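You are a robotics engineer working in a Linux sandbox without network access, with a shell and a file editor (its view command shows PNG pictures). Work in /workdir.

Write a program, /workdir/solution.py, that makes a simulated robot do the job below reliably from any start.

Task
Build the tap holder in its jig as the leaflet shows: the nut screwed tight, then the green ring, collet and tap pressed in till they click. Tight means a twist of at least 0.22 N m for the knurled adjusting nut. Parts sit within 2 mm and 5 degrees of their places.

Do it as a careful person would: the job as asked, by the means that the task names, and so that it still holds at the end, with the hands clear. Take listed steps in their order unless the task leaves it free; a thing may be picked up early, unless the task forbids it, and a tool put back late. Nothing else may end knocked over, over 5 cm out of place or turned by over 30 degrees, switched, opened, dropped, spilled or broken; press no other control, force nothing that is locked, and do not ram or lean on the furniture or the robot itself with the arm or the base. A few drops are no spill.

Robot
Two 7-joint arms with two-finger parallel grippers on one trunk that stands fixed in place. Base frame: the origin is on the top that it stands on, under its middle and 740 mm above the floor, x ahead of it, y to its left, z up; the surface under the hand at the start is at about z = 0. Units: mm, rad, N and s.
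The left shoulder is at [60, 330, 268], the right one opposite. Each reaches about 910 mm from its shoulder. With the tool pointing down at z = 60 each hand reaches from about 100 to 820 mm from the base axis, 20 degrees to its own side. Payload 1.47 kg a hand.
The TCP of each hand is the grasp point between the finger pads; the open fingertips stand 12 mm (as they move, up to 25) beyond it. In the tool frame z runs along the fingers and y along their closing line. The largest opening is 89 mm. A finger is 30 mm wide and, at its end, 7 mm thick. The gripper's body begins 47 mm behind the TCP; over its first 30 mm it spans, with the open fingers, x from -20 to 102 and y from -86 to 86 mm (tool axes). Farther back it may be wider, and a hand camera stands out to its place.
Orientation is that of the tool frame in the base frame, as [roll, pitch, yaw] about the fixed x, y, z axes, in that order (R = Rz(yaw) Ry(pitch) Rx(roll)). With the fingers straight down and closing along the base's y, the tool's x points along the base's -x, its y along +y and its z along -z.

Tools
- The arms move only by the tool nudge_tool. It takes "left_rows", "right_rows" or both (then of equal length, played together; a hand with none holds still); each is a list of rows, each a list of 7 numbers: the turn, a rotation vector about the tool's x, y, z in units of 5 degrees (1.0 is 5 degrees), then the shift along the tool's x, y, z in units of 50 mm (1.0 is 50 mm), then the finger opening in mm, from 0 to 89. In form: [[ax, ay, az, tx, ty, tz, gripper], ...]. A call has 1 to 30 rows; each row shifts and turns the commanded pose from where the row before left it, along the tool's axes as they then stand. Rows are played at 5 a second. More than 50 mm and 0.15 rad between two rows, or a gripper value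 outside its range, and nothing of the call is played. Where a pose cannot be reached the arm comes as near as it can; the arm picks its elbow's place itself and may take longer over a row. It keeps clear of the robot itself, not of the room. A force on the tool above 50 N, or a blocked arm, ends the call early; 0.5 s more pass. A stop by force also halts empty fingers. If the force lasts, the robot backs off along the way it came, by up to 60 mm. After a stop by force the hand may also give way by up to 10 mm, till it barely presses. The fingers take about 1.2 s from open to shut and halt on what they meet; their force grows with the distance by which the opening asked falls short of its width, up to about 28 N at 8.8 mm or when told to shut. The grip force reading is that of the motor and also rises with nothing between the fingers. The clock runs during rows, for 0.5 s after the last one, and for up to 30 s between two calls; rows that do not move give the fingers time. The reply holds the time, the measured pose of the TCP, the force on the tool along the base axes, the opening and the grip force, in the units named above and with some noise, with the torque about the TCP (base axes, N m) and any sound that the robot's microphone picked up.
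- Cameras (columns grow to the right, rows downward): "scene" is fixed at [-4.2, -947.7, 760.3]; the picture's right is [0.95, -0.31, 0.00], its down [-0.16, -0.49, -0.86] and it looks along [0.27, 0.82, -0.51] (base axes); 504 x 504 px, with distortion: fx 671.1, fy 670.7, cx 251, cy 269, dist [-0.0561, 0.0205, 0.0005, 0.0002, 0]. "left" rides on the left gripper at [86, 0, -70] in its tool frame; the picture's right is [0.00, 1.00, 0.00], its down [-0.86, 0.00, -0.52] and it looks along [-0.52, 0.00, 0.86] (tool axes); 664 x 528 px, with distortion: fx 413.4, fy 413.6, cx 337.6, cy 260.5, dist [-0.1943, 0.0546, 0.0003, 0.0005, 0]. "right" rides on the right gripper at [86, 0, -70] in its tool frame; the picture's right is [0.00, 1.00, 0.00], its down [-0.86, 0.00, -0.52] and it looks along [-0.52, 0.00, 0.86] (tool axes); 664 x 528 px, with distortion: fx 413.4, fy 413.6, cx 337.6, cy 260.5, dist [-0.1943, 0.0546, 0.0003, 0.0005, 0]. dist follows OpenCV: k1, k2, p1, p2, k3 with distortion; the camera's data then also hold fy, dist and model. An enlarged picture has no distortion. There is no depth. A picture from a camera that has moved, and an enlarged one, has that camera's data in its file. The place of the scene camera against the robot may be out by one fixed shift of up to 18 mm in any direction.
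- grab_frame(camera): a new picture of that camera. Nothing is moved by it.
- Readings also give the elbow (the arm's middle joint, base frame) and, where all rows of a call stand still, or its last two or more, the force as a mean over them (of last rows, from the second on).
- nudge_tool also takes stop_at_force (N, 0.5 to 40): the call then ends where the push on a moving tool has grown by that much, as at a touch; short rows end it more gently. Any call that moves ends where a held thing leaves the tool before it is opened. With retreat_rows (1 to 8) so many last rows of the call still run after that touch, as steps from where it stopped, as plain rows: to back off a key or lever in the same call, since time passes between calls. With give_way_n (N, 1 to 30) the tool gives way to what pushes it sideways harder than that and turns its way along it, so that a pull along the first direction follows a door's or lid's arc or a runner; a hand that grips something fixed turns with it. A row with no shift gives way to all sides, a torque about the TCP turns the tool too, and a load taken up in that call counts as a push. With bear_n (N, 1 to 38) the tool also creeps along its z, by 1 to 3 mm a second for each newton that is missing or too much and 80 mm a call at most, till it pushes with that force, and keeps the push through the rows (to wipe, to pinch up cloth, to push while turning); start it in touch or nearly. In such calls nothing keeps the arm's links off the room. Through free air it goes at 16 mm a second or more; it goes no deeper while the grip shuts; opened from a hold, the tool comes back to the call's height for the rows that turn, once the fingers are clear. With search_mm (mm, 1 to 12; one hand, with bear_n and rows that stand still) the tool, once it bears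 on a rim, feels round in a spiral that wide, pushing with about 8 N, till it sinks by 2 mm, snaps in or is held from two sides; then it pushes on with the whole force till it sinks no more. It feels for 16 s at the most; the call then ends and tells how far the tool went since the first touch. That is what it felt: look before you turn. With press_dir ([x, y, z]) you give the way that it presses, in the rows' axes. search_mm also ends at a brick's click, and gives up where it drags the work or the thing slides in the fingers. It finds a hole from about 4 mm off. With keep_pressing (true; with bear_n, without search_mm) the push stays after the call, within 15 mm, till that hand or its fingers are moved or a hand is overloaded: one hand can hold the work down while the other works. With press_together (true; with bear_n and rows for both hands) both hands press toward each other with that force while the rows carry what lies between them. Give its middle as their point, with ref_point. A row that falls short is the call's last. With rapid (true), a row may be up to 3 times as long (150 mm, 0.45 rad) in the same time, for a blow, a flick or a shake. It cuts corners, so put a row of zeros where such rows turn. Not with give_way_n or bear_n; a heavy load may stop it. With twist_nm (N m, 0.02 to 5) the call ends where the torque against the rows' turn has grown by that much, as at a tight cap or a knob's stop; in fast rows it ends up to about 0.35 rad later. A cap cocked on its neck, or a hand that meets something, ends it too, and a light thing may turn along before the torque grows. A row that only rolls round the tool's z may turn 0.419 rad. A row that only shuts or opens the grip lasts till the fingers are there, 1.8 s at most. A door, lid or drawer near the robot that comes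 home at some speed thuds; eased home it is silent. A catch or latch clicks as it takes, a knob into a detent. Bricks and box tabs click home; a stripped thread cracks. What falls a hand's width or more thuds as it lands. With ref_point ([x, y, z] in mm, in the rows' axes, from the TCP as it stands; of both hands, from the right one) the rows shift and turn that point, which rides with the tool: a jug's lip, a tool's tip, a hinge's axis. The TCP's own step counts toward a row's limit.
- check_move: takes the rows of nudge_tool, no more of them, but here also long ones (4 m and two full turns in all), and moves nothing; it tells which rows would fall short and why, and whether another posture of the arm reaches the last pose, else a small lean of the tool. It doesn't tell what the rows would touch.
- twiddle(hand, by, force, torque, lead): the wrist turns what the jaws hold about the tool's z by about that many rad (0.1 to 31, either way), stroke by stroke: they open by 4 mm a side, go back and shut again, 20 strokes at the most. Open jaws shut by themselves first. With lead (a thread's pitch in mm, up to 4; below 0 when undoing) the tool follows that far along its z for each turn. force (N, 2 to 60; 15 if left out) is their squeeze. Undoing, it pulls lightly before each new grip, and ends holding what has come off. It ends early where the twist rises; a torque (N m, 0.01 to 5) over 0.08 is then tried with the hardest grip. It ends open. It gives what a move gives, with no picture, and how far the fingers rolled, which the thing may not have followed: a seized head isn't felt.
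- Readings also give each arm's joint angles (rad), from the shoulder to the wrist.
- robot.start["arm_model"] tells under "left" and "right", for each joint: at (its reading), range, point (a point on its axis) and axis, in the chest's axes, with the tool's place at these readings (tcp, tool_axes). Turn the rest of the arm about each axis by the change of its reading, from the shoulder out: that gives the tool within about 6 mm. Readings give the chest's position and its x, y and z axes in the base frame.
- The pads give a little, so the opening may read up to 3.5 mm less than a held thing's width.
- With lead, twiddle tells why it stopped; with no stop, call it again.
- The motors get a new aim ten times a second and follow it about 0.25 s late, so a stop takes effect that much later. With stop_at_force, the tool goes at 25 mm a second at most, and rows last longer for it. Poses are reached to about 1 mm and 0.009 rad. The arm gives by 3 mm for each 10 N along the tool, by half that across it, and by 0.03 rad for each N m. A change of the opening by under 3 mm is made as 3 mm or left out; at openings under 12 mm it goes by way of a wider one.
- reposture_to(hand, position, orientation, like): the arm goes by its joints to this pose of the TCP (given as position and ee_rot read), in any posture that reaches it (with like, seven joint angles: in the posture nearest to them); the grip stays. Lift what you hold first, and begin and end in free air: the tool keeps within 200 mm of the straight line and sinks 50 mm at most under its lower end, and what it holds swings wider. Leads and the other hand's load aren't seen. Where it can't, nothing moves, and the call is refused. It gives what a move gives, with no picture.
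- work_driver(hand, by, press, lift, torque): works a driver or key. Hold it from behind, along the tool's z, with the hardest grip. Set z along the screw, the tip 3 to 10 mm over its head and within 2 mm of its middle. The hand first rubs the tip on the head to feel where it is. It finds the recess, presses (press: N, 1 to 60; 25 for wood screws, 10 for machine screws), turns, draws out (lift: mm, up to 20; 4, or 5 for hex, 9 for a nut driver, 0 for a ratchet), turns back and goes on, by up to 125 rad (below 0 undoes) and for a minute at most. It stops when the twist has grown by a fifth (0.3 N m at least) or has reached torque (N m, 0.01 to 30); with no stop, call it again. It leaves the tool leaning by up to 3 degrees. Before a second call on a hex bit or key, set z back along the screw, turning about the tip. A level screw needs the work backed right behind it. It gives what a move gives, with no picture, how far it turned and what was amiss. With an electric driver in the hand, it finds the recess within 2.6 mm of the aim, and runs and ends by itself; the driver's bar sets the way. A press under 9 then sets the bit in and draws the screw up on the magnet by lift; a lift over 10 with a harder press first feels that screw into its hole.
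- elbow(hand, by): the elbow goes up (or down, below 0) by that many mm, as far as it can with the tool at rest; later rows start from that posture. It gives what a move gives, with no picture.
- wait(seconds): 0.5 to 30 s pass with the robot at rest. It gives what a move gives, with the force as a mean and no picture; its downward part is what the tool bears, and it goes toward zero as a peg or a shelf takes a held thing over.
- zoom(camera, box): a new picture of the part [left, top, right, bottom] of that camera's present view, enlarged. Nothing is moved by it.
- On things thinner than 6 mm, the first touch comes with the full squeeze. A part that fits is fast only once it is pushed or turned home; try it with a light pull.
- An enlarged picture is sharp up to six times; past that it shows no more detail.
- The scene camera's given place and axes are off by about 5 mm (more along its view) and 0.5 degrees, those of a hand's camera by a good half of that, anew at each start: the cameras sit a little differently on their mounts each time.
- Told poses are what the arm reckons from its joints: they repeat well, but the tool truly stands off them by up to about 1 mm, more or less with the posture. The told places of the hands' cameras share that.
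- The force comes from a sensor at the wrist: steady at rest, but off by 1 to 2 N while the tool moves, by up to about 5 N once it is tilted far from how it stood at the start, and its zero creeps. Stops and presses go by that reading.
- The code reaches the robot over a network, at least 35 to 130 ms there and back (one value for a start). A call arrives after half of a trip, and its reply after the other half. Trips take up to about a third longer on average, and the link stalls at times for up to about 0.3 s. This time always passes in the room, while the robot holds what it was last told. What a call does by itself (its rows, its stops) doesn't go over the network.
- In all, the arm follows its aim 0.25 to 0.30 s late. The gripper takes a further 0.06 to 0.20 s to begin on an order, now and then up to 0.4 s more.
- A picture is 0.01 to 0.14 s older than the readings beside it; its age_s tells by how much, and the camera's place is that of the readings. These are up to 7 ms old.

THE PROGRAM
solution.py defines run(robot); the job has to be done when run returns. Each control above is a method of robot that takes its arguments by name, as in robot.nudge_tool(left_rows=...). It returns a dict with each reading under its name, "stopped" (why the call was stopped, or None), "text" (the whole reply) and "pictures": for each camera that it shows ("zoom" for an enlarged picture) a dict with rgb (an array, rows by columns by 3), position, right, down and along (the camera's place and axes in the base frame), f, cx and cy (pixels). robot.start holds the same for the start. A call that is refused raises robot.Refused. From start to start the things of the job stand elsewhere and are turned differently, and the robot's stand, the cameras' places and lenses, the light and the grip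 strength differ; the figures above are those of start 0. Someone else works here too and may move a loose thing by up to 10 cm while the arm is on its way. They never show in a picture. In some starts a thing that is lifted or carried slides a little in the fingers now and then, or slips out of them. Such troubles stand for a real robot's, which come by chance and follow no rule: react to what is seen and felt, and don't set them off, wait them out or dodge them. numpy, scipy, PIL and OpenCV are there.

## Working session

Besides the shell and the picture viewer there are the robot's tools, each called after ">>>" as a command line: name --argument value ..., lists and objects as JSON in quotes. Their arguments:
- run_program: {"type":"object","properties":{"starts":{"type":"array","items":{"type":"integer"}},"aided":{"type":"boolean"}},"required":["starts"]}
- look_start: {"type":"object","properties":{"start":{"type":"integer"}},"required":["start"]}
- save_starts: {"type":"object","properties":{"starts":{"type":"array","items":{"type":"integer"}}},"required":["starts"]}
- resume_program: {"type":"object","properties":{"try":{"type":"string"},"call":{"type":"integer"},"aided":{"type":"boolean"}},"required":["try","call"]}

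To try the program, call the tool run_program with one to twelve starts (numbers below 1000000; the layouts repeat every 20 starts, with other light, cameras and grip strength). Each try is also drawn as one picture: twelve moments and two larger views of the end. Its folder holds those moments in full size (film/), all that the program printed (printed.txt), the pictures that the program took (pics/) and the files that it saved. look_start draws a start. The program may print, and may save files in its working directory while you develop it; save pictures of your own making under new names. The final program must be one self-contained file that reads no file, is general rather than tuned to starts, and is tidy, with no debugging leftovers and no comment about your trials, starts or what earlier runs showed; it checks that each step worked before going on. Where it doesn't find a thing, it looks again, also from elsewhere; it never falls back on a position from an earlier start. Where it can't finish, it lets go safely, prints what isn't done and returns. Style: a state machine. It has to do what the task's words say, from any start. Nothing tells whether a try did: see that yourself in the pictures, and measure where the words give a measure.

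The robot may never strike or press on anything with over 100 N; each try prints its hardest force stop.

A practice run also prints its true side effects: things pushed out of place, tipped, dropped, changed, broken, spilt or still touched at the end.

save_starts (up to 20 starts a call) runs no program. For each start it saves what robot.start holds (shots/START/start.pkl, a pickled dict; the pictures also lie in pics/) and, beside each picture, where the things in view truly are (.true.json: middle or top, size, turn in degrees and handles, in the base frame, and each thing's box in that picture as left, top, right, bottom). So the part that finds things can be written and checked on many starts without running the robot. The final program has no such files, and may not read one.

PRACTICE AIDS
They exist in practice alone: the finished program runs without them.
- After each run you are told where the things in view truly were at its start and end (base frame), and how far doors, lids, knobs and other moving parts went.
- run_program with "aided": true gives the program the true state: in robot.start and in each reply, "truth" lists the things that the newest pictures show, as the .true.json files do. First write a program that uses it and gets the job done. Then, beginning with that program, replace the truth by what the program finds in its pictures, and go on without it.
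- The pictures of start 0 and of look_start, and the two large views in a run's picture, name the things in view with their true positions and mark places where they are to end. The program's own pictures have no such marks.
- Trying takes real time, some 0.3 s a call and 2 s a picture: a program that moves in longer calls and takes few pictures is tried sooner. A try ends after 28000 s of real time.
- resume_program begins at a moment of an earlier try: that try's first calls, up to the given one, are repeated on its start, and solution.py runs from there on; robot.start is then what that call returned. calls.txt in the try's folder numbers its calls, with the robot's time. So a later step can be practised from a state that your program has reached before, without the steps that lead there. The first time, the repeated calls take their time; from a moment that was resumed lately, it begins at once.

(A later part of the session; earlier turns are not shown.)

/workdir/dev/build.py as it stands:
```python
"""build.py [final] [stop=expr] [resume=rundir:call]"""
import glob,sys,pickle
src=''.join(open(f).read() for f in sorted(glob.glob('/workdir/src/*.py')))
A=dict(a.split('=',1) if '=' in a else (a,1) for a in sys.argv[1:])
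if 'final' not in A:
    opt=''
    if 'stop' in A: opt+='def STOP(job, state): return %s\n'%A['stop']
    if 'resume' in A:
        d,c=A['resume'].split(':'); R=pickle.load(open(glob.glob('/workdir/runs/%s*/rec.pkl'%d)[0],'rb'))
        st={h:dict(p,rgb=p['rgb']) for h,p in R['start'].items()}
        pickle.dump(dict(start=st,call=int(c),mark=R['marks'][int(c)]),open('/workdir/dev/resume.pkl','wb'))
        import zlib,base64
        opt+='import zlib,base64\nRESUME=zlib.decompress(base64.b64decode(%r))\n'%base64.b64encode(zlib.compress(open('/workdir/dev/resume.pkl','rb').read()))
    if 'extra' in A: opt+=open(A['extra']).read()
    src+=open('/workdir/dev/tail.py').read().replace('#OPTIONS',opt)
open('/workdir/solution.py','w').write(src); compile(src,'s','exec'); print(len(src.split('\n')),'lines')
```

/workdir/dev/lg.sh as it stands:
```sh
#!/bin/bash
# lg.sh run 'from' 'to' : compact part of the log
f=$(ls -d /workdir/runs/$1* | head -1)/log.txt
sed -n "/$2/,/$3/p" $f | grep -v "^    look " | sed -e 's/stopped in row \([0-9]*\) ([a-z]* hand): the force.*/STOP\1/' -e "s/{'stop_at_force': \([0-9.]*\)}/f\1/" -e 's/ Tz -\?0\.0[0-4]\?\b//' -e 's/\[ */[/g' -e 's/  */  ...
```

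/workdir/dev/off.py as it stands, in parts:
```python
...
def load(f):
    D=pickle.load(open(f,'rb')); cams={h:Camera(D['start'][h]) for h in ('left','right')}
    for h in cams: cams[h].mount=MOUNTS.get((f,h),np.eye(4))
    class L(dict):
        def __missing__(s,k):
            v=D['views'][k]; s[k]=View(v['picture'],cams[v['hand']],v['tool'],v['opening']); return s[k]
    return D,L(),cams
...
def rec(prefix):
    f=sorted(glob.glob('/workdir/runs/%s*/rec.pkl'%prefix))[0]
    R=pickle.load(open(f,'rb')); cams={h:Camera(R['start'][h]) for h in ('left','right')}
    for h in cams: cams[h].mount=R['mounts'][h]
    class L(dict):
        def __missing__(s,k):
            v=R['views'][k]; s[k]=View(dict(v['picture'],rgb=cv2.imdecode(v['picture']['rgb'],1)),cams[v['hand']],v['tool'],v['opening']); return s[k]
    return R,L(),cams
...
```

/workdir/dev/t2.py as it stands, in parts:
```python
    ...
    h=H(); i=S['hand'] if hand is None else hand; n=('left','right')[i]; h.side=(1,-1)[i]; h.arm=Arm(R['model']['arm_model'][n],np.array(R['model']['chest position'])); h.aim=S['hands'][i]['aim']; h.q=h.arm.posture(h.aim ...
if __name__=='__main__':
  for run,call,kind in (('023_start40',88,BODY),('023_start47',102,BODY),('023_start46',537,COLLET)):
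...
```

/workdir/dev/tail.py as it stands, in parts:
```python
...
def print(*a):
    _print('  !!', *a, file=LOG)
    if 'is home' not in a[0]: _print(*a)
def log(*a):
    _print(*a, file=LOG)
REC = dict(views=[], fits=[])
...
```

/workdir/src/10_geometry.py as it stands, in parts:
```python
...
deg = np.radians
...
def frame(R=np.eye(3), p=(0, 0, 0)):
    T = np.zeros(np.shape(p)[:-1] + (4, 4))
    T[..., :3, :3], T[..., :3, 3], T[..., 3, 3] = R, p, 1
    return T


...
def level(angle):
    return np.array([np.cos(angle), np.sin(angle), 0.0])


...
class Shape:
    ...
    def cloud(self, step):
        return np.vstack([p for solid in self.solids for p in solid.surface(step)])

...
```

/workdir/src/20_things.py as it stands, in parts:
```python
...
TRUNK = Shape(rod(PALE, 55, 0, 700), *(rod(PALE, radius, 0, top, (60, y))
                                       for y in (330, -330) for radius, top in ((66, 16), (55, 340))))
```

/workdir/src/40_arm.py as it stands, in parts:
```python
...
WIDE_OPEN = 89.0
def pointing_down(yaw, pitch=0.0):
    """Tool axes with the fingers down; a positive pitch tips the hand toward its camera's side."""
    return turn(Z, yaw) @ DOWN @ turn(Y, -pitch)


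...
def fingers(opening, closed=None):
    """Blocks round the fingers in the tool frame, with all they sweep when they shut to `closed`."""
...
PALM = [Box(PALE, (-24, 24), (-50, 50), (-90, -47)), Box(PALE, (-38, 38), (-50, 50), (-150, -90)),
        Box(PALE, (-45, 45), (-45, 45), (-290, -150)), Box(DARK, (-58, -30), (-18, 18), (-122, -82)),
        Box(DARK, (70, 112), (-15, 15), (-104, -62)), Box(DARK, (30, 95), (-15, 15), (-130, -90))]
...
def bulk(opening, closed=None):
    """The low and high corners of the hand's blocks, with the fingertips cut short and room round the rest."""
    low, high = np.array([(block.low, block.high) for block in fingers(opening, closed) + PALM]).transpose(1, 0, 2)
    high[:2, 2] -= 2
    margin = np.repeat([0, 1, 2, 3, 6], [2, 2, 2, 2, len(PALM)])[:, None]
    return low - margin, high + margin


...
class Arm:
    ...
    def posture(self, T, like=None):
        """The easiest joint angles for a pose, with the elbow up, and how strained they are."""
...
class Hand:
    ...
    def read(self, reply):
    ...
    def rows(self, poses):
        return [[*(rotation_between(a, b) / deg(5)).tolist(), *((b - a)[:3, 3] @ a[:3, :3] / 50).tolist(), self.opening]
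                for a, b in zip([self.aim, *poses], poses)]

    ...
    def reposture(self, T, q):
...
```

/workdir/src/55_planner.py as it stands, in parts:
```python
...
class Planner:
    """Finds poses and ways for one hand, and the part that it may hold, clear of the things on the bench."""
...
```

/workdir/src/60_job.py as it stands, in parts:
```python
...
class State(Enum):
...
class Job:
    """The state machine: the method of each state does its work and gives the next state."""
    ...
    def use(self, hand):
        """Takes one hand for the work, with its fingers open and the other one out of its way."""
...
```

View /workdir/view/a.png

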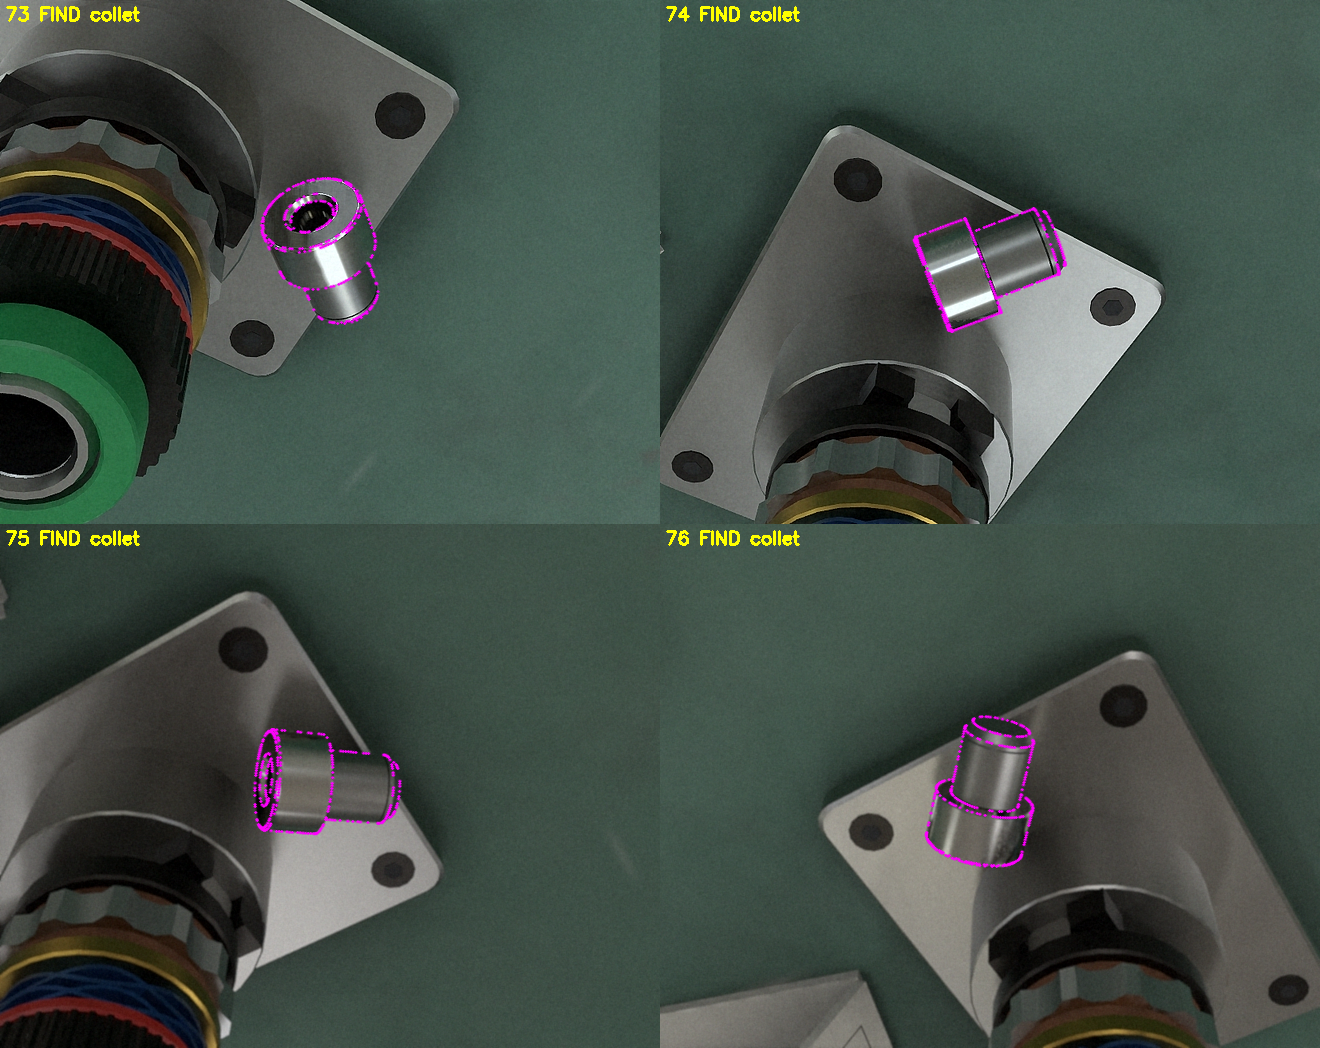

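```bash
cd /workdir && N=70 dev/lg.sh 025_start72 'FIND collet' 'tries 4'; python3 - <<'E'
exec(open('/workdir/dev/off.py').read())
R,V,cams=rec('025_start72')
for t in R['model']['truth']: print(t)
E
```

```text
== FIND collet call 538 clock 1050 tries 1 real 2269 cpu 129
 #539 r n1 [350.3 -100.8 155.6] r[-0.1 -0.1 -98. ] w88.8 F [0.7 -0.8 -0.2] 
 #540 r n2 [350. -101.3 199.4] r[-0.1 -0.1 -98. ] w88.8 F [0.5 -0.7 -0.4] 
 #541 r repos n0 [375. -125.4 199.7] r[-0.1 -0.1 -120. ] w88.8 F [0.3 -0.7 0. ] 
 #543 r n2 [375.1 -125.5 155.6] r[-0.1 -0.2 -119.9] w88.8 F [1. -1. 0.2] 
 #545 r n2 [374.5 -125.9 200. ] r[-0.1 -0.1 -119.8] w88.8 F [0.3 -0.9 -0.2] 
 #546 r repos n0 [389.1 -177.5 200. ] r[-0. -0.1 150.1] w88.8 F [0.6 -0.7 -0.3] 
 #548 r n2 [388.5 -177.4 155.6] r[0.1 -0.2 150.2] w88.8 F [0.4 -0.6 -0.4] 
 fit collet [350.1 -151.3 20.4] ax[0.67 0.71 0.22] (0.76 0.77) moved [0.01 0. -0. ]
 make_out collet [350.1 -151.3 20.4] ax[0.67 0.71 0.22] (0.76 0.77) t1.9
== GRASP collet call 549 clock 1063 tries 1 real 2285 cpu 131
 grasp None t40.0
== FIND collet call 549 clock 1063 tries 2 real 2330 cpu 171
 #550 r n2 [388.5 -177.9 200.2] r[-0. -0.1 150.2] w88.8 F [0.7 -0.4 -0.4] 
 #551 r repos n0 [148.8 -680.3 400.5] r[-0.2 0.1 135. ] w88.8 F [0.4 -0.9 -0.1] 
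 #552 l n1 [149.9 679.6 399.8] r[-0.2 0. -135. ] w88.8 F [1.2 -1.5 1.2] 
 #553 l repos n0 [381.2 -171.4 199.6] r[-0.2 -0.1 149.7] w88.8 F [0.5 -1.8 1.4] 
 #555 l n2 [383. -170.7 155.4] r[0. -0.1 150. ] w88.8 F [1.1 -1.5 1.2] 
 #557 l n2 [382.7 -169.7 199.7] r[0. -0.1 150. ] w88.8 F [1. -1.8 0.8] 
 #558 l repos n0 [330.9 -184.1 200.1] r[-0.1 -0.2 59.8] w88.8 F [1.1 -1.5 1. ] 
 #560 l n2 [330.7 -184.3 156.5] r[-0.1 -0.1 59.9] w88.8 F [0.8 -2.1 1.1] 
 fit collet [350.4 -151.7 19.9] ax[0.66 0.72 0.21] (0.63 0.83) moved [-0. -0. 0.04]
 make_out collet [350.4 -151.7 19.9] ax[0.66 0.72 0.21] (0.63 0.83) t1.4
== GRASP collet call 561 clock 1111 tries 2 real 2367 cpu 173
 grasp None t34.3
== FIND collet call 561 clock 1111 tries 3 real 2405 cpu 208
 #562 l n2 [331.3 -183.7 199.9] r[0. -0.1 59.9] w88.8 F [1. -1.7 0.7] 
 #563 l repos n0 [148.5 680.3 400.6] r[0.1 0. -135. ] w88.8 F [1.5 -2. 1.3] 
 #565 l n1 [149.6 680. 400.3] r[0.2 0. -135. ] w88.8 F [0.9 -1.6 0.9] 
 #566 r repos n0 [383.3 -131.9 200.1] r[0.2 -0.1 -149.9] w88.8 F [0.5 -0.6 0.2] 
 #568 r n2 [383.4 -133.1 155.2] r[-0. -0.1 -150. ] w88.8 F [0.2 -0.5 0. ] 
 #570 r n2 [382.5 -132.6 199.6] r[-0. 0.1 -150. ] w88.8 F [0.7 -0.6 -0.3] 
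 #571 r repos n0 [369.3 -184.8 200.2] r[-0.2 -0.1 119.8] w88.8 F [0.4 -0.5 -0.1] 
 #573 r n2 [369.4 -184.8 155.3] r[-0.1 -0.1 119.9] w88.8 F [0.2 -0.5 0.1] 
 fit collet [349.9 -151.1 20.4] ax[0.67 0.71 0.22] (0.74 0.80) moved [-0.01 -0.01 0.01]
 make_out collet [349.9 -151.1 20.4] ax[0.67 0.71 0.22] (0.74 0.80) t1.7
== GRASP collet call 574 clock 1157 tries 3 real 2441 cpu 210
 grasp None t37.5
== FIND collet call 574 clock 1157 tries 4 real 2480 cpu 247
== FIND collet call 585 clock 1204 tries 5 real 2550 cpu 282
 #586 l n2 [330.5 -184.1 200.2] r[0.1 0. 59.9] w88.8 F [0.9 -2.1 0.1] 
 #587 l repos n0 [149.3 679.9 400.9] r[0. -0.1 -134.9] w88.8 F [1. -2.1 0.9] 
 #588 r repos n0 [382.9 -132.2 200.1] r[-0. -0.1 -149.9] w88.8 F [0.4 -0.4 0.1] 
 #590 r n2 [382.9 -132.9 155.3] r[-0. -0.1 -150. ] w88.8 F [0.4 -0.4 0.1] 
 #592 r n2 [382.4 -132.6 199.8] r[-0.1 0. -150. ] w88.8 F [0.4 -0.4 -0.1] 
 #593 r repos n0 [369.2 -184.7 199.7] r[-0.1 0.1 119.8] w88.8 F [0.6 -0.2 -0.2] 
 #595 r n2 [368.9 -184.8 154.9] r[-0. 0.1 120. ] w88.8 F [0.5 -0.5 0. ] 
 fit collet [350. -151.4 20.4] ax[0.67 0.71 0.22] (0.77 0.77) moved [0. -0.01 0.02]
 make_out collet [350. -151.4 20.4] ax[0.67 0.71 0.22] (0.77 0.77) t1.6
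== GRASP collet call 596 clock 1250 tries 5 real 2586 cpu 284
 grasp None t38.1
== FIND collet call 596 clock 1250 tries 6 real 2626 cpu 322
 #597 r n2 [369.2 -184.6 200.5] r[-0.2 0.1 119.9] w88.8 F [0.5 -0.3 -0.3] 
 #598 r repos n0 [149.8 -680. 399.7] r[-0.2 0.1 135. ] w88.8 F [0.6 -0.3 -0.2] 
 #599 l repos n0 [383.7 -170.2 200.1] r[-0. -0.1 150. ] w88.8 F [0.8 -1.8 0.5] 
 #601 l n2 [382.4 -170.1 155.7] r[-0. -0.1 150. ] w88.8 F [0.8 -1.5 0.8] 
 #603 l n2 [382.8 -169.9 200.7] r[-0. -0.1 150. ] w88.8 F [1.1 -1.7 0.6] 
 #604 l repos n0 [330.8 -184.5 199.9] r[0. -0.2 59.8] w88.8 F [0.9 -1.7 0.6] 
 #606 l n2 [331.1 -184.4 156.3] r[-0. -0.2 59.9] w88.8 F [0.9 -1.8 0.5] 
 fit collet [350.3 -151.6 19.4] ax[0.67 0.72 0.21] (0.62 0.84) moved [0. -0. 0.01]
 make_out collet [350.3 -151.6 19.4] ax[0.67 0.72 0.21] (0.62 0.84) t1.6
== GRASP collet call 607 clock 1298 tries 6 real 2664 cpu 324
 grasp None t31.0
== FIND collet call 607 clock 1298 tries 7 real 2695 cpu 355
 #608 l n2 [330.6 -183.7 199.8] r[-0. -0.1 59.9] w88.8 F [1.1 -1.8 0.6] 
 #609 l repos n0 [149.4 680. 401.2] r[0.2 0. -135. ] w88.8 F [1.2 -1.8 0.6] 
 #610 r repos n0 [382.4 -132.3 199.3] r[0.2 -0.2 -150.1] w88.8 F [0.8 -0.4 0. ] 
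 #612 r n2 [383.3 -132.6 154.9] r[0. 0. -150.1] w88.8 F [0.5 -0.2 -0.1] 
 #614 r n2 [382.6 -132.9 200. ] r[0. 0.2 -150.1] w88.8 F [0.2 -0.5 0. ] 
 #615 r repos n0 [369.6 -184.7 199.8] r[-0.1 -0.2 120.1] w88.8 F [0.9 -0.1 0.2] 
{'name': 'holder body', 'centre': [234.0, -136.0, 48.0], 'size': [49.0, 49.0, 96.0], 'yaw': -149.0, 'tilt': 0, 'foot_top_z': [0.0, 96.0]}
{'name': 'friction disc', 'centre': [232.0, 185.0, 22.0], 'size': [44.0, 44.0, 4.0], 'yaw': -78.0, 'tilt': 0, 'foot_top_z': [20.0, 24.0]}
{'name': 'drive ring', 'centre': [173.0, 96.0, 25.0], 'size': [49.0, 49.0, 9.0], 'yaw': -78.0, 'tilt': 0, 'foot_top_z': [20.0, 29.0]}
{'name': 'friction disc', 'centre': [158.0, 170.0, 22.0], 'size': [44.0, 44.0, 4.0], 'yaw': -78.0, 'tilt': 0, 'foot_top_z': [20.0, 24.0]}
{'name': 'pressure plate', 'centre': [440.0, -330.0, 23.0], 'size': [47.0, 47.0, 5.0], 'yaw': -91.0, 'tilt': 0, 'foot_top_z': [20.0, 25.0]}
{'name': 'wave spring', 'centre': [247.0, 111.0, 23.0], 'size': [42.0, 42.0, 5.0], 'yaw': -78.0, 'tilt': 0, 'foot_top_z': [20.0, 25.0]}
{'name': 'wave spring', 'centre': [438.0, -406.0, 23.0], 'size': [42.0, 42.0, 5.0], 'yaw': -91.0, 'tilt': 0, 'foot_top_z': [20.0, 25.0]}
{'name': 'slip washer', 'centre': [263.0, 37.0, 22.0], 'size': [44.0, 44.0, 3.0], 'yaw': -78.0, 'tilt': 0, 'foot_top_z': [20.0, 23.0]}
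{'name': 'knurled adjusting nut', 'centre': [441.0, -254.0, 26.0], 'size': [44.0, 44.0, 12.0], 'yaw': -91.0, 'tilt': 0, 'foot_top_z': [20.0, 32.0]}
{'name': 'size ring', 'centre': [338.0, -234.0, 5.0], 'size': [35.0, 35.0, 10.0], 'yaw': -132.0, 'tilt': 0, 'foot_top_z': [0.0, 10.0]}
{'name': 'tap collet', 'centre': [350.0, -151.0, 20.0], 'size': [22.0, 22.0, 29.0], 'yaw': -91.0, 'tilt': 77, 'foot_top_z': [4.0, 36.0]}
{'name': 'machine tap', 'centre': [514.0, -407.0, 53.0], 'size': [12.0, 12.0, 85.0], 'yaw': -91.0, 'tilt': 0, 'foot_top_z': [10.0, 95.0]}
{'name': 'leaflet', 'centre': [567.0, 67.0, 133.0], 'size': [420.0, 193.0, 265.0], 'yaw': -106.0, 'tilt': 0, 'foot_top_z': [0.0, 265.0]}
{'name': 'fittings board', 'centre': [478.0, -330.0, 16.0], 'size': [230.0, 150.0, 32.0], 'yaw': -91.0, 'tilt': 0, 'foot_top_z': [0.0, 32.0]}
{'name': 'ring board', 'centre': [210.0, 103.0, 13.0], 'size': [230.0, 150.0, 25.0], 'yaw': -78.0, 'tilt': 0, 'foot_top_z': [0.0, 25.0]}
```

```bash
cd /workdir && cat dev/x_reach.py; grep -h "check:" runs/*/log.txt | sed 's/[0-9.]\+/N/g' | sort | uniq -c | sort -rn | head -20; grep -h "check_move" -A0 runs/025_start73/calls.txt | tail -3 | cut -c1-400; python3 - <<'E'
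exec(open('/workdir/dev/off.py').read())
import pickle
for s in range(20):
    import json
    f=sorted(glob.glob('/workdir/shots/%d/pics/*scene*.true.json'%s))
    d=json.load(open(f[0]))
    if s==0: print(d if not isinstance(d,list) else d[:2])
    break
E
```

```text
def _probe(self):
    h = self.hands[1]; self.use(h); arm = h.arm
    log('points', arm.point.round(0).tolist(), 'at', arm.at)
    for (x, y), pitch, yaw in [((251, -264), 0, 180), ((251, -264), 0, 0), ((251, -264), 0, 90), ((200, -280), 0, 180), ((160, -160), 0, 180), ((150, 0), 0, 180), ((180, 0), 0, 180), ((180, 0), 0, 0), ((280, -264), 0, 180), ((217, -234), -57, 152), ((240, -234), -57, 180), ((300, -150), -57, 180), ((250, 0), -57, 180), ((250, 0), -57, 135), ((300, 0), -57, 180)]:
        T = frame(pointing_down(deg(yaw), deg(pitch)), (x, y, 30))
        up = raised(T, 220); q = arm.posture(up, arm.posture(T)[0])[0] if arm.posture(T)[0] is not None else arm.posture(up)[0]
        ok = q is not None and h.reposture(up, q)
        q2, s = arm.posture(T)
        log('>>', x, y, pitch, yaw, 'repos', ok, h.q, 'goal q', q2, 'strain %.2f' % s, 'reach %.0f' % (np.linalg.norm(apply(arm.link(q2, 3), arm.point[4]) - arm.point[1]) if q2 is not None else 0))
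        if ok:
            t = self.robot.check_move(right_rows=h.rows(h.way([T], 10, .1)))['text']; log('     ', t[:330].replace('\n', '|'))
    return State.END
Job.survey = _probe
      6     check: right hand would fall short: row N (row N: the arm would meet the robot's body; short by N mm and N rad; no clear posture reaches the last pose from here; it does wi
      6     check: right hand would fall short: row N (row N: the arm would meet the robot's body; short by N mm and N rad; no clear posture reaches the last pose from here)
      2     check: right hand would fall short: row N, N (row N: joint N, N at its end (N is at the shoulder); short by N mm and N rad; another posture of the arm reaches the last po
      2     check: right hand would fall short: row N (row N: joint N, N at its end (N is at the shoulder); short by N mm and N rad; another posture of the arm reaches the last pose)
      2     check: left hand would fall short: row N (row N: the arm would meet the other arm; short by N mm and N rad; no clear posture reaches the last pose from here; it does with 
      2     check: left hand would fall short: row N (row N: the arm would meet the other arm; short by N mm and N rad; another posture of the arm reaches the last pose)
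      1     check: right hand would fall short: row N, N, N (row N: the arm would meet the robot's body; short by N mm and N rad; no clear posture reaches the last pose from here; i
      1     check: right hand would fall short: row N, N (row N: the arm would meet the robot's body; short by N mm and N rad; no clear posture reaches the last pose from here; it d
      1     check: right hand would fall short: row N (row N: the arm would meet the robot's body; short by N mm and N rad; another posture of the arm reaches the last pose)
609 1206.5 s check_move
--
611 1208.7 s check_move
{'time_s': 0.0, 'things': [{'name': 'holder body', 'centre': [489.0, 120.0, 24.0], 'size': [49.0, 49.0, 96.0], 'yaw': 89.0, 'tilt': 90, 'foot_top_z': [-5.0, 53.0], 'box': [298, 276, 346, 300]}, {'name': 'friction disc', 'centre': [293.0, 355.0, 22.0], 'size': [44.0, 44.0, 4.0], 'yaw': -83.0, 'tilt': 0, 'foot_top_z': [20.0, 24.0], 'box': [191, 245, 211, 256]}, {'name': 'drive ring', 'centre': [227.0, 270.0, 25.0], 'size': [49.0, 49.0, 9.0], 'yaw': -83.0, 'tilt': 0, 'foot_top_z': [20.0, 29.0], 'box': [169, 265, 193, 280]}, {'name': 'friction disc', 'centre': [218.0, 346.0, 22.0], 'size': [44.0, 44.0, 4.0], 'yaw': -83.0, 'tilt': 0, 'foot_top_z': [20.0, 24.0], 'box': [159, 252, 179, 263]}, {'name': 'pressure plate', 'centre': [297.0, -139.0, 23.0], 'size': [47.0, 47.0, 5.0], 'yaw': -111.0, 'tilt': 0, 'foot_top_z': [20.0, 25.0], 'box': [265, 375, 294, 396]}, {'name': 'wave spring', 'centre': [302.0, 279.0, 23.0], 'size': [42.0, 42.0, 5.0], 'yaw': -83.0, 'tilt': 0, 'foot_top_z': [20.0, 25.0], 'box': [204, 259, 224, 271]}, {'name': 'wave spring', 'centre': [271.0, -210.0, 23.0], 'size': [42.0, 42.0, 5.0], 'yaw': -111.0, 'tilt': 0, 'foot_top_z': [20.0, 25.0], 'box': [266, 407, 293, 428]}, {'name': 'slip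 washer', 'centre': [311.0, 204.0, 22.0], 'size': [44.0, 44.0, 3.0], 'yaw': -83.0, 'tilt': 0, 'foot_top_z': [20.0, 23.0], 'box': [217, 276, 239, 288]}, {'name': 'knurled adjusting nut', 'centre': [324.0, -68.0, 26.0], 'size': [44.0, 44.0, 12.0], 'yaw': -111.0, 'tilt': 0, 'foot_top_z': [20.0, 32.0], 'box': [267, 346, 292, 367]}, {'name': 'size ring', 'centre': [294.0, 59.0, 11.0], 'size': [35.0, 35.0, 10.0], 'yaw': 108.0, 'tilt': 22, 'foot_top_z': [-2.0, 24.0], 'box': [232, 318, 251, 334]}, {'name': 'tap collet', 'centre': [358.0, -205.0, 21.0], 'size': [22.0, 22.0, 29.0], 'yaw': 9.0, 'tilt': 90, 'foot_top_z': [10.0, 32.0], 'box': [318, 397, 339, 412]}, {'name': 'machine tap', 'centre': [342.0, -237.0, 53.0], 'size': [12.0, 12.0, 85.0], 'yaw': -111.0, 'tilt': 0, 'foot_top_z': [10.0, 95.0], 'box': [325, 381, 335, 417]}, {'name': 'fittings board', 'centre': [333.0, -153.0, 16.0], 'size': [230.0, 150.0, 32.0], 'yaw': -111.0, 'tilt': 0, 'foot_top_z': [0.0, 32.0], 'box': [255, 349, 353, 447]}, {'name': 'leaflet', 'centre': [596.0, 279.0, 133.0], 'size': [420.0, 193.0, 265.0], 'yaw': -78.0, 'tilt': 0, 'foot_top_z': [0.0, 265.0], 'box': [254, 131, 435, 308]}, {'name': 'ring board', 'centre': [265.0, 275.0, 13.0], 'size': [230.0, 150.0, 25.0], 'yaw': -83.0, 'tilt': 0, 'foot_top_z': [0.0, 25.0], 'box': [155, 245, 251, 313]}, {'name': 'screw carton', 'centre': [680.0, 660.0, 30.0], 'size': [110.0, 70.0, 60.0], 'yaw': -82.0, 'tilt': 0, 'foot_top_z': [0.0, 60.0]}]}
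```

```bash
cd /workdir && cat > dev/x_self.py <<'E'
def _probe(self):
    h = self.hands[1]; self.use(h); arm = h.arm
    T = frame(pointing_down(np.pi), (330, -330, 200)); h.reposture(T, arm.posture(T)[0])
    rng = np.random.default_rng(int(abs(self.robot.start['left_position'][0]) * 10)); out = []; t0 = time.time()
    while time.time() - t0 < 420:
        a, r = rng.uniform(-1.9, 1.9), rng.uniform(65, 200)
        if rng.random() < 0.25: p = level(rng.uniform(-1.5, 0.3)) * (r + 10)
        else: p = np.array([60, -330, 0]) + level(a) * r
        p = p + Z * (rng.uniform(20, 60) if rng.random() < .6 else rng.uniform(60, 340))
        T = frame(pointing_down(rng.uniform(0, 2 * np.pi), deg(rng.uniform(-60, 60)) * (rng.random() < .8)), p)
        q, s = arm.posture(T)
        room = Planner.room(T, bulk(WIDE_OPEN), TRUNK.cloud(20.0), table=False)
        if q is None or room < -12: continue
        t = self.robot.check_move(right_rows=h.rows([T]))['text']
        out.append((T, q, s, room, t))
    REC['self'] = out
    log(len(out))
    return State.END
Job.survey = _probe
E
python3 dev/build.py extra=dev/x_self.py; python3 - <<'E'
import glob,json
for s in range(20):
    seen={}
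    for f in sorted(glob.glob('/workdir/shots/%d/pics/*.true.json'%s)):
        for t in json.load(open(f))['things']: seen[(t['name'],tuple(t['centre']))]=t
    job=('holder body','friction disc','drive ring','pressure plate','wave spring','slip washer','knurled adjusting nut','machine tap','fittings board','ring board','size ring','tap collet')
    print(s,'; '.join('%s %s %s'%(t['name'],[int(c) for c in t['centre']],[int(c) for c in t['size']] if s<2 else '') for t in seen.values() if t['name'] not in job))
E
```

```text
1900 lines
0 leaflet [596, 279, 133] [420, 193, 265]; screw carton [680, 660, 30] [110, 70, 60]
1 leaflet [616, -5, 133] [420, 193, 265]; tap box [670, -470, 11] [100, 30, 22]; tap box [715, -480, 11] [100, 30, 22]
2 leaflet [540, -76, 133] ; tap box [620, -520, 11] ; tap box [665, -530, 11] 
3 leaflet [635, 170, 133] 
4 leaflet [610, 63, 133] 
5 leaflet [494, 230, 133] 
6 leaflet [642, 107, 133] ; tap box [670, -420, 11] 
7 leaflet [633, 79, 133] ; tap box [670, -420, 11] 
8 leaflet [590, 92, 133] ; tap box [670, -420, 11] 
9 leaflet [573, 12, 133] ; tap box [670, -520, 11] ; tap box [715, -530, 11] 
10 leaflet [609, 174, 133] 
11 leaflet [648, 65, 133] 
12 leaflet [567, 67, 133] ; tap box [670, -520, 11] ; tap box [715, -530, 11] 
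13 leaflet [585, -55, 133] 
14 leaflet [633, 16, 133] 
15 leaflet [627, 139, 133] ; tap box [670, -420, 11] 
16 leaflet [639, 90, 133] 
17 leaflet [630, 139, 133] 
18 leaflet [628, 111, 133] ; tap box [670, -420, 11] ; tap box [715, -430, 11] 
19 leaflet [548, 205, 133] ; tap box [620, -370, 11] 
```

>>> run_program --starts '[8,20]'

```text
start 8: the program ran to its end; ended at 110 s after 2015 calls; force stops 0; side effects: none; picture: runs/026_start8/film.png
truly, at the start (base frame, mm): holder body middle [425.0, 207.0, 48.0], turned -4.0 degrees; friction disc middle [286.0, 269.0, 22.0], turned -73.0 degrees; drive ring middle [236.0, 174.0, 25.0], turned -73.0 degrees; friction disc middle [213.0, 247.0, 22.0], turned -73.0 degrees; pressure plate middle [264.0, -213.0, 23.0], turned -82.0 degrees; wave spring middle [308.0, 197.0, 23.0], turned -73.0 degrees; wave spring middle [274.0, -288.0, 23.0], turned -82.0 degrees; slip washer middle [331.0, 124.0, 22.0], turned -73.0 degrees; knurled adjusting nut middle [254.0, -137.0, 26.0], turned -82.0 degrees; size ring middle [446.0, -295.0, 5.0], turned -156.0 degrees; tap collet middle [211.0, 17.0, 11.0], turned -14.0 degrees; machine tap middle [350.0, -278.0, 53.0], turned -82.0 degrees; leaflet middle [590.0, 92.0, 133.0], turned -92.0 degrees; fittings board middle [302.0, -208.0, 16.0], turned -82.0 degrees; ring board middle [272.0, 185.0, 13.0], turned -73.0 degrees; tap box middle [670.0, -420.0, 11.0], turned -86.0 degrees
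truly, at the end (base frame, mm): holder body middle [425.0, 207.0, 48.0], turned -4.0 degrees; friction disc middle [286.0, 269.0, 22.0], turned -73.0 degrees; drive ring middle [236.0, 174.0, 25.0], turned -73.0 degrees; friction disc middle [213.0, 247.0, 22.0], turned -73.0 degrees; pressure plate middle [264.0, -213.0, 23.0], turned -82.0 degrees; wave spring middle [308.0, 197.0, 23.0], turned -73.0 degrees; wave spring middle [274.0, -288.0, 23.0], turned -82.0 degrees; slip washer middle [331.0, 124.0, 22.0], turned -73.0 degrees; knurled adjusting nut middle [254.0, -137.0, 26.0], turned -82.0 degrees; size ring middle [446.0, -295.0, 5.0], turned -156.0 degrees; tap collet middle [211.0, 17.0, 11.0], turned -14.0 degrees; machine tap middle [350.0, -278.0, 53.0], turned -82.0 degrees; fittings board middle [302.0, -208.0, 16.0], turned -82.0 degrees

start 20: the program ran to its end; ended at 173 s after 1886 calls; force stops 0; side effects: none; picture: runs/026_start20/film.png
truly, at the start (base frame, mm): holder body middle [489.0, 120.0, 24.0], turned 89.0 degrees; friction disc middle [293.0, 355.0, 22.0], turned -83.0 degrees; drive ring middle [227.0, 270.0, 25.0], turned -83.0 degrees; friction disc middle [218.0, 346.0, 22.0], turned -83.0 degrees; pressure plate middle [297.0, -139.0, 23.0], turned -111.0 degrees; wave spring middle [302.0, 279.0, 23.0], turned -83.0 degrees; wave spring middle [271.0, -210.0, 23.0], turned -111.0 degrees; slip washer middle [311.0, 204.0, 22.0], turned -83.0 degrees; knurled adjusting nut middle [324.0, -68.0, 26.0], turned -111.0 degrees; size ring middle [294.0, 59.0, 11.0], turned 108.0 degrees; tap collet middle [358.0, -205.0, 21.0], turned 9.0 degrees; machine tap middle [342.0, -237.0, 53.0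], turned -111.0 degrees; leaflet middle [596.0, 279.0, 133.0], turned -78.0 degrees; ring board middle [265.0, 275.0, 13.0], turned -83.0 degrees; fittings board middle [333.0, -153.0, 16.0], turned -111.0 degrees
truly, at the end (base frame, mm): holder body middle [489.0, 120.0, 24.0], turned 89.0 degrees; pressure plate middle [297.0, -139.0, 23.0], turned -111.0 degrees; wave spring middle [302.0, 279.0, 23.0], turned -83.0 degrees; wave spring middle [271.0, -210.0, 23.0], turned -111.0 degrees; slip washer middle [311.0, 204.0, 22.0], turned -83.0 degrees; knurled adjusting nut middle [324.0, -68.0, 26.0], turned -111.0 degrees; tap collet middle [358.0, -205.0, 21.0], turned 9.0 degrees; machine tap middle [342.0, -237.0, 53.0], turned -111.0 degrees; fittings board middle [333.0, -153.0, 16.0], turned -111.0 degrees; tap box middle [670.0, -320.0, 11.0], turned -86.0 degrees; tap box middle [715.0, -330.0, 11.0], turned -93.0 degrees
```

```bash
cd /workdir && cat > dev/t_self.py <<'E'
exec(open('/workdir/dev/off.py').read())
import re,collections
D=[]
for r in ('026_start8','026_start20'):
    R=pickle.load(open('/workdir/runs/%s/rec.pkl'%r,'rb')); D+=R['self']
if __name__=='__main__':
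  print(len(D))
  c=collections.Counter(re.sub(r'[0-9.]+','N',d[4]).replace('\n','|')[:330] for d in D)
  for k,n in c.most_common(14): print(n,k)
  for lo in range(-12,26,3):
    S=[d for d in D if lo<=d[3]<lo+3]
    print(lo,len(S),'ok %.2f'%np.mean(['fall short' not in d[4] for d in S]),'other %.2f'%np.mean(['another posture' in d[4] for d in S]))
E
python3 dev/t_self.py
```

```text
3891
1988 every row is in reach
396 right hand would fall short: row N (row N: joint N, N at its end (N is at the shoulder); short by N mm and N rad; another posture of the arm reaches the last pose)
364 right hand would fall short: row N (row N: the arm would meet the robot's body; short by N mm and N rad; no clear posture reaches the last pose from here)
323 right hand would fall short: row N (row N: the arm would meet the robot's body; short by N mm and N rad; another posture of the arm reaches the last pose)
132 right hand would fall short: row N (row N: joint N, N at its end (N is at the shoulder); short by N mm and N rad; no clear posture reaches the last pose from here)
114 right hand would fall short: row N (row N: the arm would meet the robot's body; short by N mm and N rad; no clear posture reaches the last pose from here; it does with the tool turned by [-N, N, N] rad about the base axes)
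78 right hand would fall short: row N (row N: the arm would meet the robot's body; short by N mm and N rad; no clear posture reaches the last pose from here; it does with the tool turned by [N, N, -N] rad about the base axes)
69 right hand would fall short: row N (row N: the arm would meet the robot's body; short by N mm and N rad; no clear posture reaches the last pose from here; it does with the tool turned by [N, N, N] rad about the base axes)
61 right hand would fall short: row N (row N: joint N, N at its end (N is at the shoulder); short by N mm and N rad; no clear posture reaches the last pose from here; it does with the tool turned by [-N, N, N] rad about the base axes)
55 right hand would fall short: row N (row N: the arm would meet the robot's body; short by N mm and N rad; no clear posture reaches the last pose from here; it does with the tool turned by [-N, -N, N] rad about the base axes)
54 right hand would fall short: row N (row N: joint N, N at its end (N is at the shoulder); short by N mm and N rad; no clear posture reaches the last pose from here; it does with the tool turned by [N, N, N] rad about the base axes)
42 right hand would fall short: row N (row N: the arm would meet the robot's body; short by N mm and N rad; no clear posture reaches the last pose from here; it does with the tool turned by [-N, N, -N] rad about the base axes)
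29 right hand would fall short: row N (row N: joint N, N at its end (N is at the shoulder); short by N mm and N rad; no clear posture reaches the last pose from here; it does with the tool turned by [-N, -N, -N] rad about the base axes)
26 right hand would fall short: row N (row N: joint N at its end (N is at the shoulder); short by N mm and N rad; another posture of the arm reaches the last pose)
-12 313 ok 0.14 other 0.04
-9 289 ok 0.19 other 0.08
-6 274 ok 0.24 other 0.13
-3 238 ok 0.23 other 0.13
0 213 ok 0.27 other 0.15
3 202 ok 0.29 other 0.31
6 192 ok 0.42 other 0.30
9 174 ok 0.35 other 0.40
12 214 ok 0.49 other 0.36
15 203 ok 0.55 other 0.39
18 163 ok 0.62 other 0.33
21 150 ok 0.63 other 0.35
24 1266 ok 0.87 other 0.13
```

```bash
cd /workdir && cat > dev/t_self2.py <<'E'
exec(open('/workdir/dev/t_self.py').read().split("if __name__")[0])
from scipy.optimize import minimize
ok=np.array(['fall short' not in d[4] or 'another posture' in d[4] for d in D])
T=np.array([d[0] for d in D]); room=np.array([d[3] for d in D]); q=np.array([d[1] for d in D]); st=np.array([d[2] for d in D])
post=T[:,1,3]<-130
post=np.hypot(T[:,0,3]-60,T[:,1,3]+330)<np.hypot(T[:,0,3],T[:,1,3])
for nm,m in (('post',post),('trunk',~post)):
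  for zl,zh in ((0,60),(60,150),(150,250),(250,350)):
    s=m&(T[:,2,3]>zl)&(T[:,2,3]<zh)
    print(nm,zl,' '.join('%d:%.2f(%d)'%(lo,ok[s&(room>=lo)&(room<lo+6)].mean(),(s&(room>=lo)&(room<lo+6)).sum()) for lo in range(-12,26,6)))
bad=np.where(~ok&(room>10))[0]
for i in bad[:30]: print(T[i,:3,3],T[i,:3,2],T[i,:3,0],'room %.0f'%room[i],q[i],'%.1f'%st[i])
E
python3 dev/t_self2.py 2>/dev/null
```

```text
post 0 -12:0.03(298) -6:0.07(221) 0:0.25(175) 6:0.53(166) 12:0.78(161) 18:0.92(127) 24:1.00(551)
post 60 -12:0.04(48) -6:0.15(55) 0:0.31(35) 6:0.69(32) 12:0.90(42) 18:1.00(27) 24:1.00(112)
post 150 -12:0.07(69) -6:0.28(43) 0:0.47(47) 6:0.88(33) 12:0.97(30) 18:1.00(33) 24:1.00(133)
post 250 -12:0.36(45) -6:0.66(64) 0:0.67(52) 6:0.91(43) 12:0.98(42) 18:1.00(37) 24:1.00(154)
trunk 0 -12:0.64(89) -6:0.80(84) 0:0.94(67) 6:0.98(52) 12:0.95(76) 18:0.96(54) 24:0.99(195)
trunk 60 -12:0.86(21) -6:0.93(14) 0:0.87(15) 6:1.00(14) 12:0.95(22) 18:1.00(14) 24:1.00(34)
trunk 150 -12:0.93(15) -6:0.94(16) 0:0.92(12) 6:1.00(17) 12:1.00(27) 18:1.00(9) 24:1.00(58)
trunk 250 -12:0.88(17) -6:1.00(15) 0:1.00(12) 6:1.00(9) 12:1.00(17) 18:1.00(12) 24:1.00(29)
[ 159.71 -210.03   38.22] [ 0.  0. -1.] [-0.78  0.63  0.  ] room 12 [-0.26 -0.24  0.94  2.86 -2.7  -0.46  0.95] 5.2
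[ 171.75 -349.93   39.77] [-0.67 -0.34 -0.66] [-0.59 -0.3   0.75] room 15 [-1.43  0.7   1.47  2.76 -0.75  1.48 -2.7 ] 2.0
[ 136.94 -300.79   80.66] [-0.58 -0.37 -0.72] [ 0.61  0.39 -0.69] room 14 [ 0.44 -0.35  0.06  2.93 -0.03  1.32 -0.05] 0.2
[ 201.82 -341.12   44.85] [ 0.  0. -1.] [-0.4   0.92  0.  ] room 11 [-1.01 -0.28  0.73  2.9  -2.74 -0.49  0.5 ] 5.4
[ 165.48 -329.98   41.44] [-0.64 -0.26 -0.72] [ 0.67  0.27 -0.7 ] room 21 [ 0.31 -0.1  -0.09  2.88 -0.13  1.13 -0.05] 0.1
[ 106.34 -411.91   49.79] [-0.48  0.48 -0.74] [ 0.52 -0.52 -0.68] room 15 [-0.67 -0.2  -0.24  2.92 -0.13  1.16 -0.  ] 0.3
[ 151.14 -313.66   27.98] [-0.71 -0.45 -0.55] [ 0.46  0.29 -0.84] room 13 [ 0.29  0.19  0.14  2.75 -0.14  1.2  -0.  ] 0.0
[ 131.08 -267.08   30.21] [-0.74 -0.37 -0.55] [ 0.49  0.25 -0.83] room 20 [0.4  0.18 0.14 2.74 0.05 1.21 0.05] 0.0
[ 168.57 -364.8    41.59] [-0.77 -0.38 -0.51] [ 0.46  0.22 -0.86] room 14 [ 0.07  0.19  0.1   2.7  -0.27  1.28 -0.05] 0.0
[  59.07 -407.96   58.15] [ 0.17  0.57 -0.8 ] [-0.23 -0.77 -0.6 ] room 10 [-0.85 -0.84 -1.18  3.01 -0.6   1.37  0.65] 3.0
[ 137.79 -371.47   29.63] [-0.52  0.12 -0.85] [ 0.82 -0.2  -0.53] room 12 [ 0.64 -0.83 -1.32  3.03 -0.85  1.32  0.55] 3.6
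[ 215.   -327.09   42.89] [-0.01  0.51 -0.86] [ 0.02 -0.86 -0.51] room 10 [-1.44 -0.91  1.12  3.08  1.17  1.47  0.15] 5.4
[ 110.95 -461.87   24.76] [-0.01 -0.02 -1.  ] [ 0.32  0.95 -0.02] room 13 [-0.18 -0.2  -0.78  2.92  2.71 -0.38  1.35] 5.0
[ 155.02 -275.69   44.35] [-0.73  0.1  -0.67] [ 0.67 -0.09 -0.74] room 11 [ 0.13 -0.05  0.    2.85  0.21  1.16  0.1 ] 0.0
[ 213.59 -383.94   33.6 ] [ 0.  0. -1.] [-0.5  -0.86  0.  ] room 16 [ 1.03 -0.27 -1.13  2.86  2.57 -0.47 -0.6 ] 5.4
[ 227.   -353.9    26.76] [ 0.05 -0.57 -0.82] [-0.07  0.82 -0.57] room 20 [ 1.33  0.4  -0.51  2.73  2.63 -0.54  2.8 ] 5.5
[ 100.21 -178.23   26.8 ] [-0.05 -0.05 -1.  ] [ 0.65  0.75 -0.07] room 25 [-0.42 -0.41  1.4   2.87 -2.33 -0.58  2.5 ] 5.9
[ 181.22 -369.29   54.41] [-0.04  0.7  -0.71] [-0.04  0.71  0.7 ] room 11 [-0.71 -0.24 -0.28  2.96  0.35  1.12 -2.85] 1.0
[ 148.83 -359.93   42.84] [-0.49 -0.11 -0.86] [ 0.84  0.19 -0.51] room 10 [ 0.83 -0.86 -1.15  3.05 -0.83  1.38  0.4 ] 4.2
[ 166.91 -315.1    35.66] [-0.53  0.17 -0.83] [ 0.79 -0.26 -0.55] room 18 [-1.18 -0.77  1.33  2.95  0.82  1.34 -0.45] 1.7
[  59.64 -211.51   49.55] [ 0.17 -0.15 -0.97] [ 0.72 -0.65  0.23] room 12 [ 0.28 -0.55  1.29  2.86 -2.57 -0.68 -1.4 ] 6.2
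[ 220.23 -328.94   35.92] [-0.01  0.07 -1.  ] [ 0.13 -0.99 -0.07] room 15 [-1.   -0.11  0.76  2.82 -2.81 -0.45 -2.25] 5.5
[ 215.68 -294.73   32.92] [ 0.  0. -1.] [ 0.44 -0.9   0.  ] room 16 [-1.01 -0.21  1.05  2.85 -2.7  -0.44 -2.4 ] 5.6
[ 136.77 -424.71   82.67] [-0.61 -0.02 -0.79] [ 0.79  0.03 -0.61] room 15 [-0.12 -0.47 -0.32  2.96 -0.39  1.29 -0.15] 0.4
[ 191.88 -448.41   20.91] [ 0.05 -0.67 -0.74] [-0.05  0.74 -0.67] room 10 [ 1.51  0.65 -0.74  2.91  2.69 -0.26  2.75] 5.1
[  38.65 -165.24   38.78] [ 0.76  0.41 -0.5 ] [0.44 0.24 0.87] room 11 [ 1.14  0.85  1.39  2.89 -1.25  1.85 -2.9 ] 2.8
[ 94.46 -76.31  35.97] [-0.39  0.72 -0.57] [-0.28  0.5   0.82] room 25 [-0.86  1.    0.62  2.95 -1.99 -0.12 -0.4 ] 3.9
[ 218.4  -340.67   22.87] [ 0.06  0.22 -0.97] [-0.24 -0.94 -0.23] room 12 [-0.85  0.01  0.19  2.87 -2.59 -0.41 -2.5 ] 4.6
[  91.86 -166.3    40.1 ] [ 0.32 -0.02 -0.95] [ 0.95 -0.07  0.32] room 21 [ 1.47  0.04  0.58  2.82  2.54 -0.55 -0.45] 5.2
[  29.61 -141.64   26.89] [ 0.27  0.34 -0.9 ] [0.56 0.71 0.44] room 25 [ 0.81 -0.61  1.25  2.96 -2.44 -0.26 -2.65] 5.1
```

```bash
cd /workdir && sed -i 's/< 420:/< 150:/; s/^    rng = /    h.grip(38)\n    rng = /' dev/x_self.py && python3 dev/build.py extra=dev/x_self.py
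```

```text
1901 lines
```

>>> run_program --starts '[8]'

```text
start 8: the program ran to its end; ended at 48 s after 769 calls; force stops 0; side effects: none; picture: runs/027_start8/film.png
truly, at the start (base frame, mm): holder body middle [425.0, 207.0, 48.0], turned -4.0 degrees; friction disc middle [286.0, 269.0, 22.0], turned -73.0 degrees; drive ring middle [236.0, 174.0, 25.0], turned -73.0 degrees; friction disc middle [213.0, 247.0, 22.0], turned -73.0 degrees; pressure plate middle [264.0, -213.0, 23.0], turned -82.0 degrees; wave spring middle [308.0, 197.0, 23.0], turned -73.0 degrees; wave spring middle [274.0, -288.0, 23.0], turned -82.0 degrees; slip washer middle [331.0, 124.0, 22.0], turned -73.0 degrees; knurled adjusting nut middle [254.0, -137.0, 26.0], turned -82.0 degrees; size ring middle [446.0, -295.0, 5.0], turned -156.0 degrees; tap collet middle [211.0, 17.0, 11.0], turned -14.0 degrees; machine tap middle [350.0, -278.0, 53.0], turned -82.0 degrees; leaflet middle [590.0, 92.0, 133.0], turned -92.0 degrees; fittings board middle [302.0, -208.0, 16.0], turned -82.0 degrees; ring board middle [272.0, 185.0, 13.0], turned -73.0 degrees; tap box middle [670.0, -420.0, 11.0], turned -86.0 degrees
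truly, at the end (base frame, mm): holder body middle [425.0, 207.0, 48.0], turned -4.0 degrees; friction disc middle [286.0, 269.0, 22.0], turned -73.0 degrees; drive ring middle [236.0, 174.0, 25.0], turned -73.0 degrees; friction disc middle [213.0, 247.0, 22.0], turned -73.0 degrees; pressure plate middle [264.0, -213.0, 23.0], turned -82.0 degrees; wave spring middle [308.0, 197.0, 23.0], turned -73.0 degrees; wave spring middle [274.0, -288.0, 23.0], turned -82.0 degrees; slip washer middle [331.0, 124.0, 22.0], turned -73.0 degrees; knurled adjusting nut middle [254.0, -137.0, 26.0], turned -82.0 degrees; size ring middle [446.0, -295.0, 5.0], turned -156.0 degrees; tap collet middle [211.0, 17.0, 11.0], turned -14.0 degrees; machine tap middle [350.0, -278.0, 53.0], turned -82.0 degrees; fittings board middle [302.0, -208.0, 16.0], turned -82.0 degrees
```

```bash
cd /workdir && cat > dev/t_self3.py <<'E'
exec(open('/workdir/dev/off.py').read())
A=pickle.load(open('/workdir/runs/026_start8/rec.pkl','rb'))['self']; B=pickle.load(open('/workdir/runs/027_start8/rec.pkl','rb'))['self']
f=lambda d:'fall short' not in d[4] or 'another posture' in d[4]
import collections
print(len(A),len(B),collections.Counter((f(a),f(b),np.allclose(a[0],b[0])) for a,b in zip(A,B)))
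E
python3 dev/t_self3.py
```

```text
2010 763 Counter({(True, True, True): 524, (False, False, True): 180, (False, True, True): 52, (True, False, True): 7})
```

```bash
cd /workdir && cat > dev/t_self4.py <<'E'
exec(open('/workdir/dev/off.py').read())
from scipy.optimize import minimize
D=[]
for r,o in (('026_start8',89),('026_start20',89),('027_start8',38)):
    D+=[(*d,o) for d in pickle.load(open('/workdir/runs/%s/rec.pkl'%r,'rb'))['self']]
D=[d for d in D if d[1][5]>0.2 and np.hypot(d[0][0,3]-60,d[0][1,3]+330)<np.hypot(*d[0][:2,3])]
ok=np.array(['fall short' not in d[4] or 'another posture' in d[4] for d in D]); print(len(D),ok.mean())
zs=np.arange(0,400,8.); P=np.c_[60+0*zs,-330+0*zs,zs]
dist=[]
for d in D:
    T=d[0]; p=(P-T[:3,3])@T[:3,:3]; B=fingers(d[5])+PALM
    x=np.array([np.linalg.norm(np.maximum(np.maximum(b.low-p,p-b.high),0),axis=1) for b in B])
    dist.append(np.vstack([x[:8].reshape(4,2,-1).min(1),x[8:]]))
dist=np.array(dist)
def marg(w): 
    prof=np.interp(zs,[0,40,100,200,280,340,400],[w[10],w[11],0,w[12],w[13],w[14],w[14]-50])
    return (dist-w[:10,None]-prof).reshape(len(dist),-1).min(1)
def loss(w):
    m=marg(w)/3; return np.logaddexp(0,np.where(ok,-m,m)).clip(0,4).sum()+1e-3*((w[:10]-68)**2).sum()
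w=np.r_[[68]*10,0,0,0,0,0.]
w=minimize(loss,w,method='Powell',options=dict(maxfev=2500)).x
print(w.round(0)); m=marg(w); print('errors',((m>0)!=ok).mean())
for lo in range(-15,25,3): s=(m>=lo)&(m<lo+3); print(lo,s.sum(),ok[s].mean().round(2))
E
python3 dev/t_self4.py
```

```text
2042 0.7189030362389814
[  71.   71.   65.   67.   73.   69.   77.   67.   61.   76.   -3.    5.  -10.   -9. -135.]
errors 0.04897159647404505
-15 51 0.06
-12 54 0.02
-9 56 0.16
-6 60 0.23
-3 66 0.35
0 71 0.59
3 63 0.78
6 56 0.93
9 55 0.96
12 59 1.0
15 49 1.0
18 55 1.0
21 58 1.0
24 55 1.0
```

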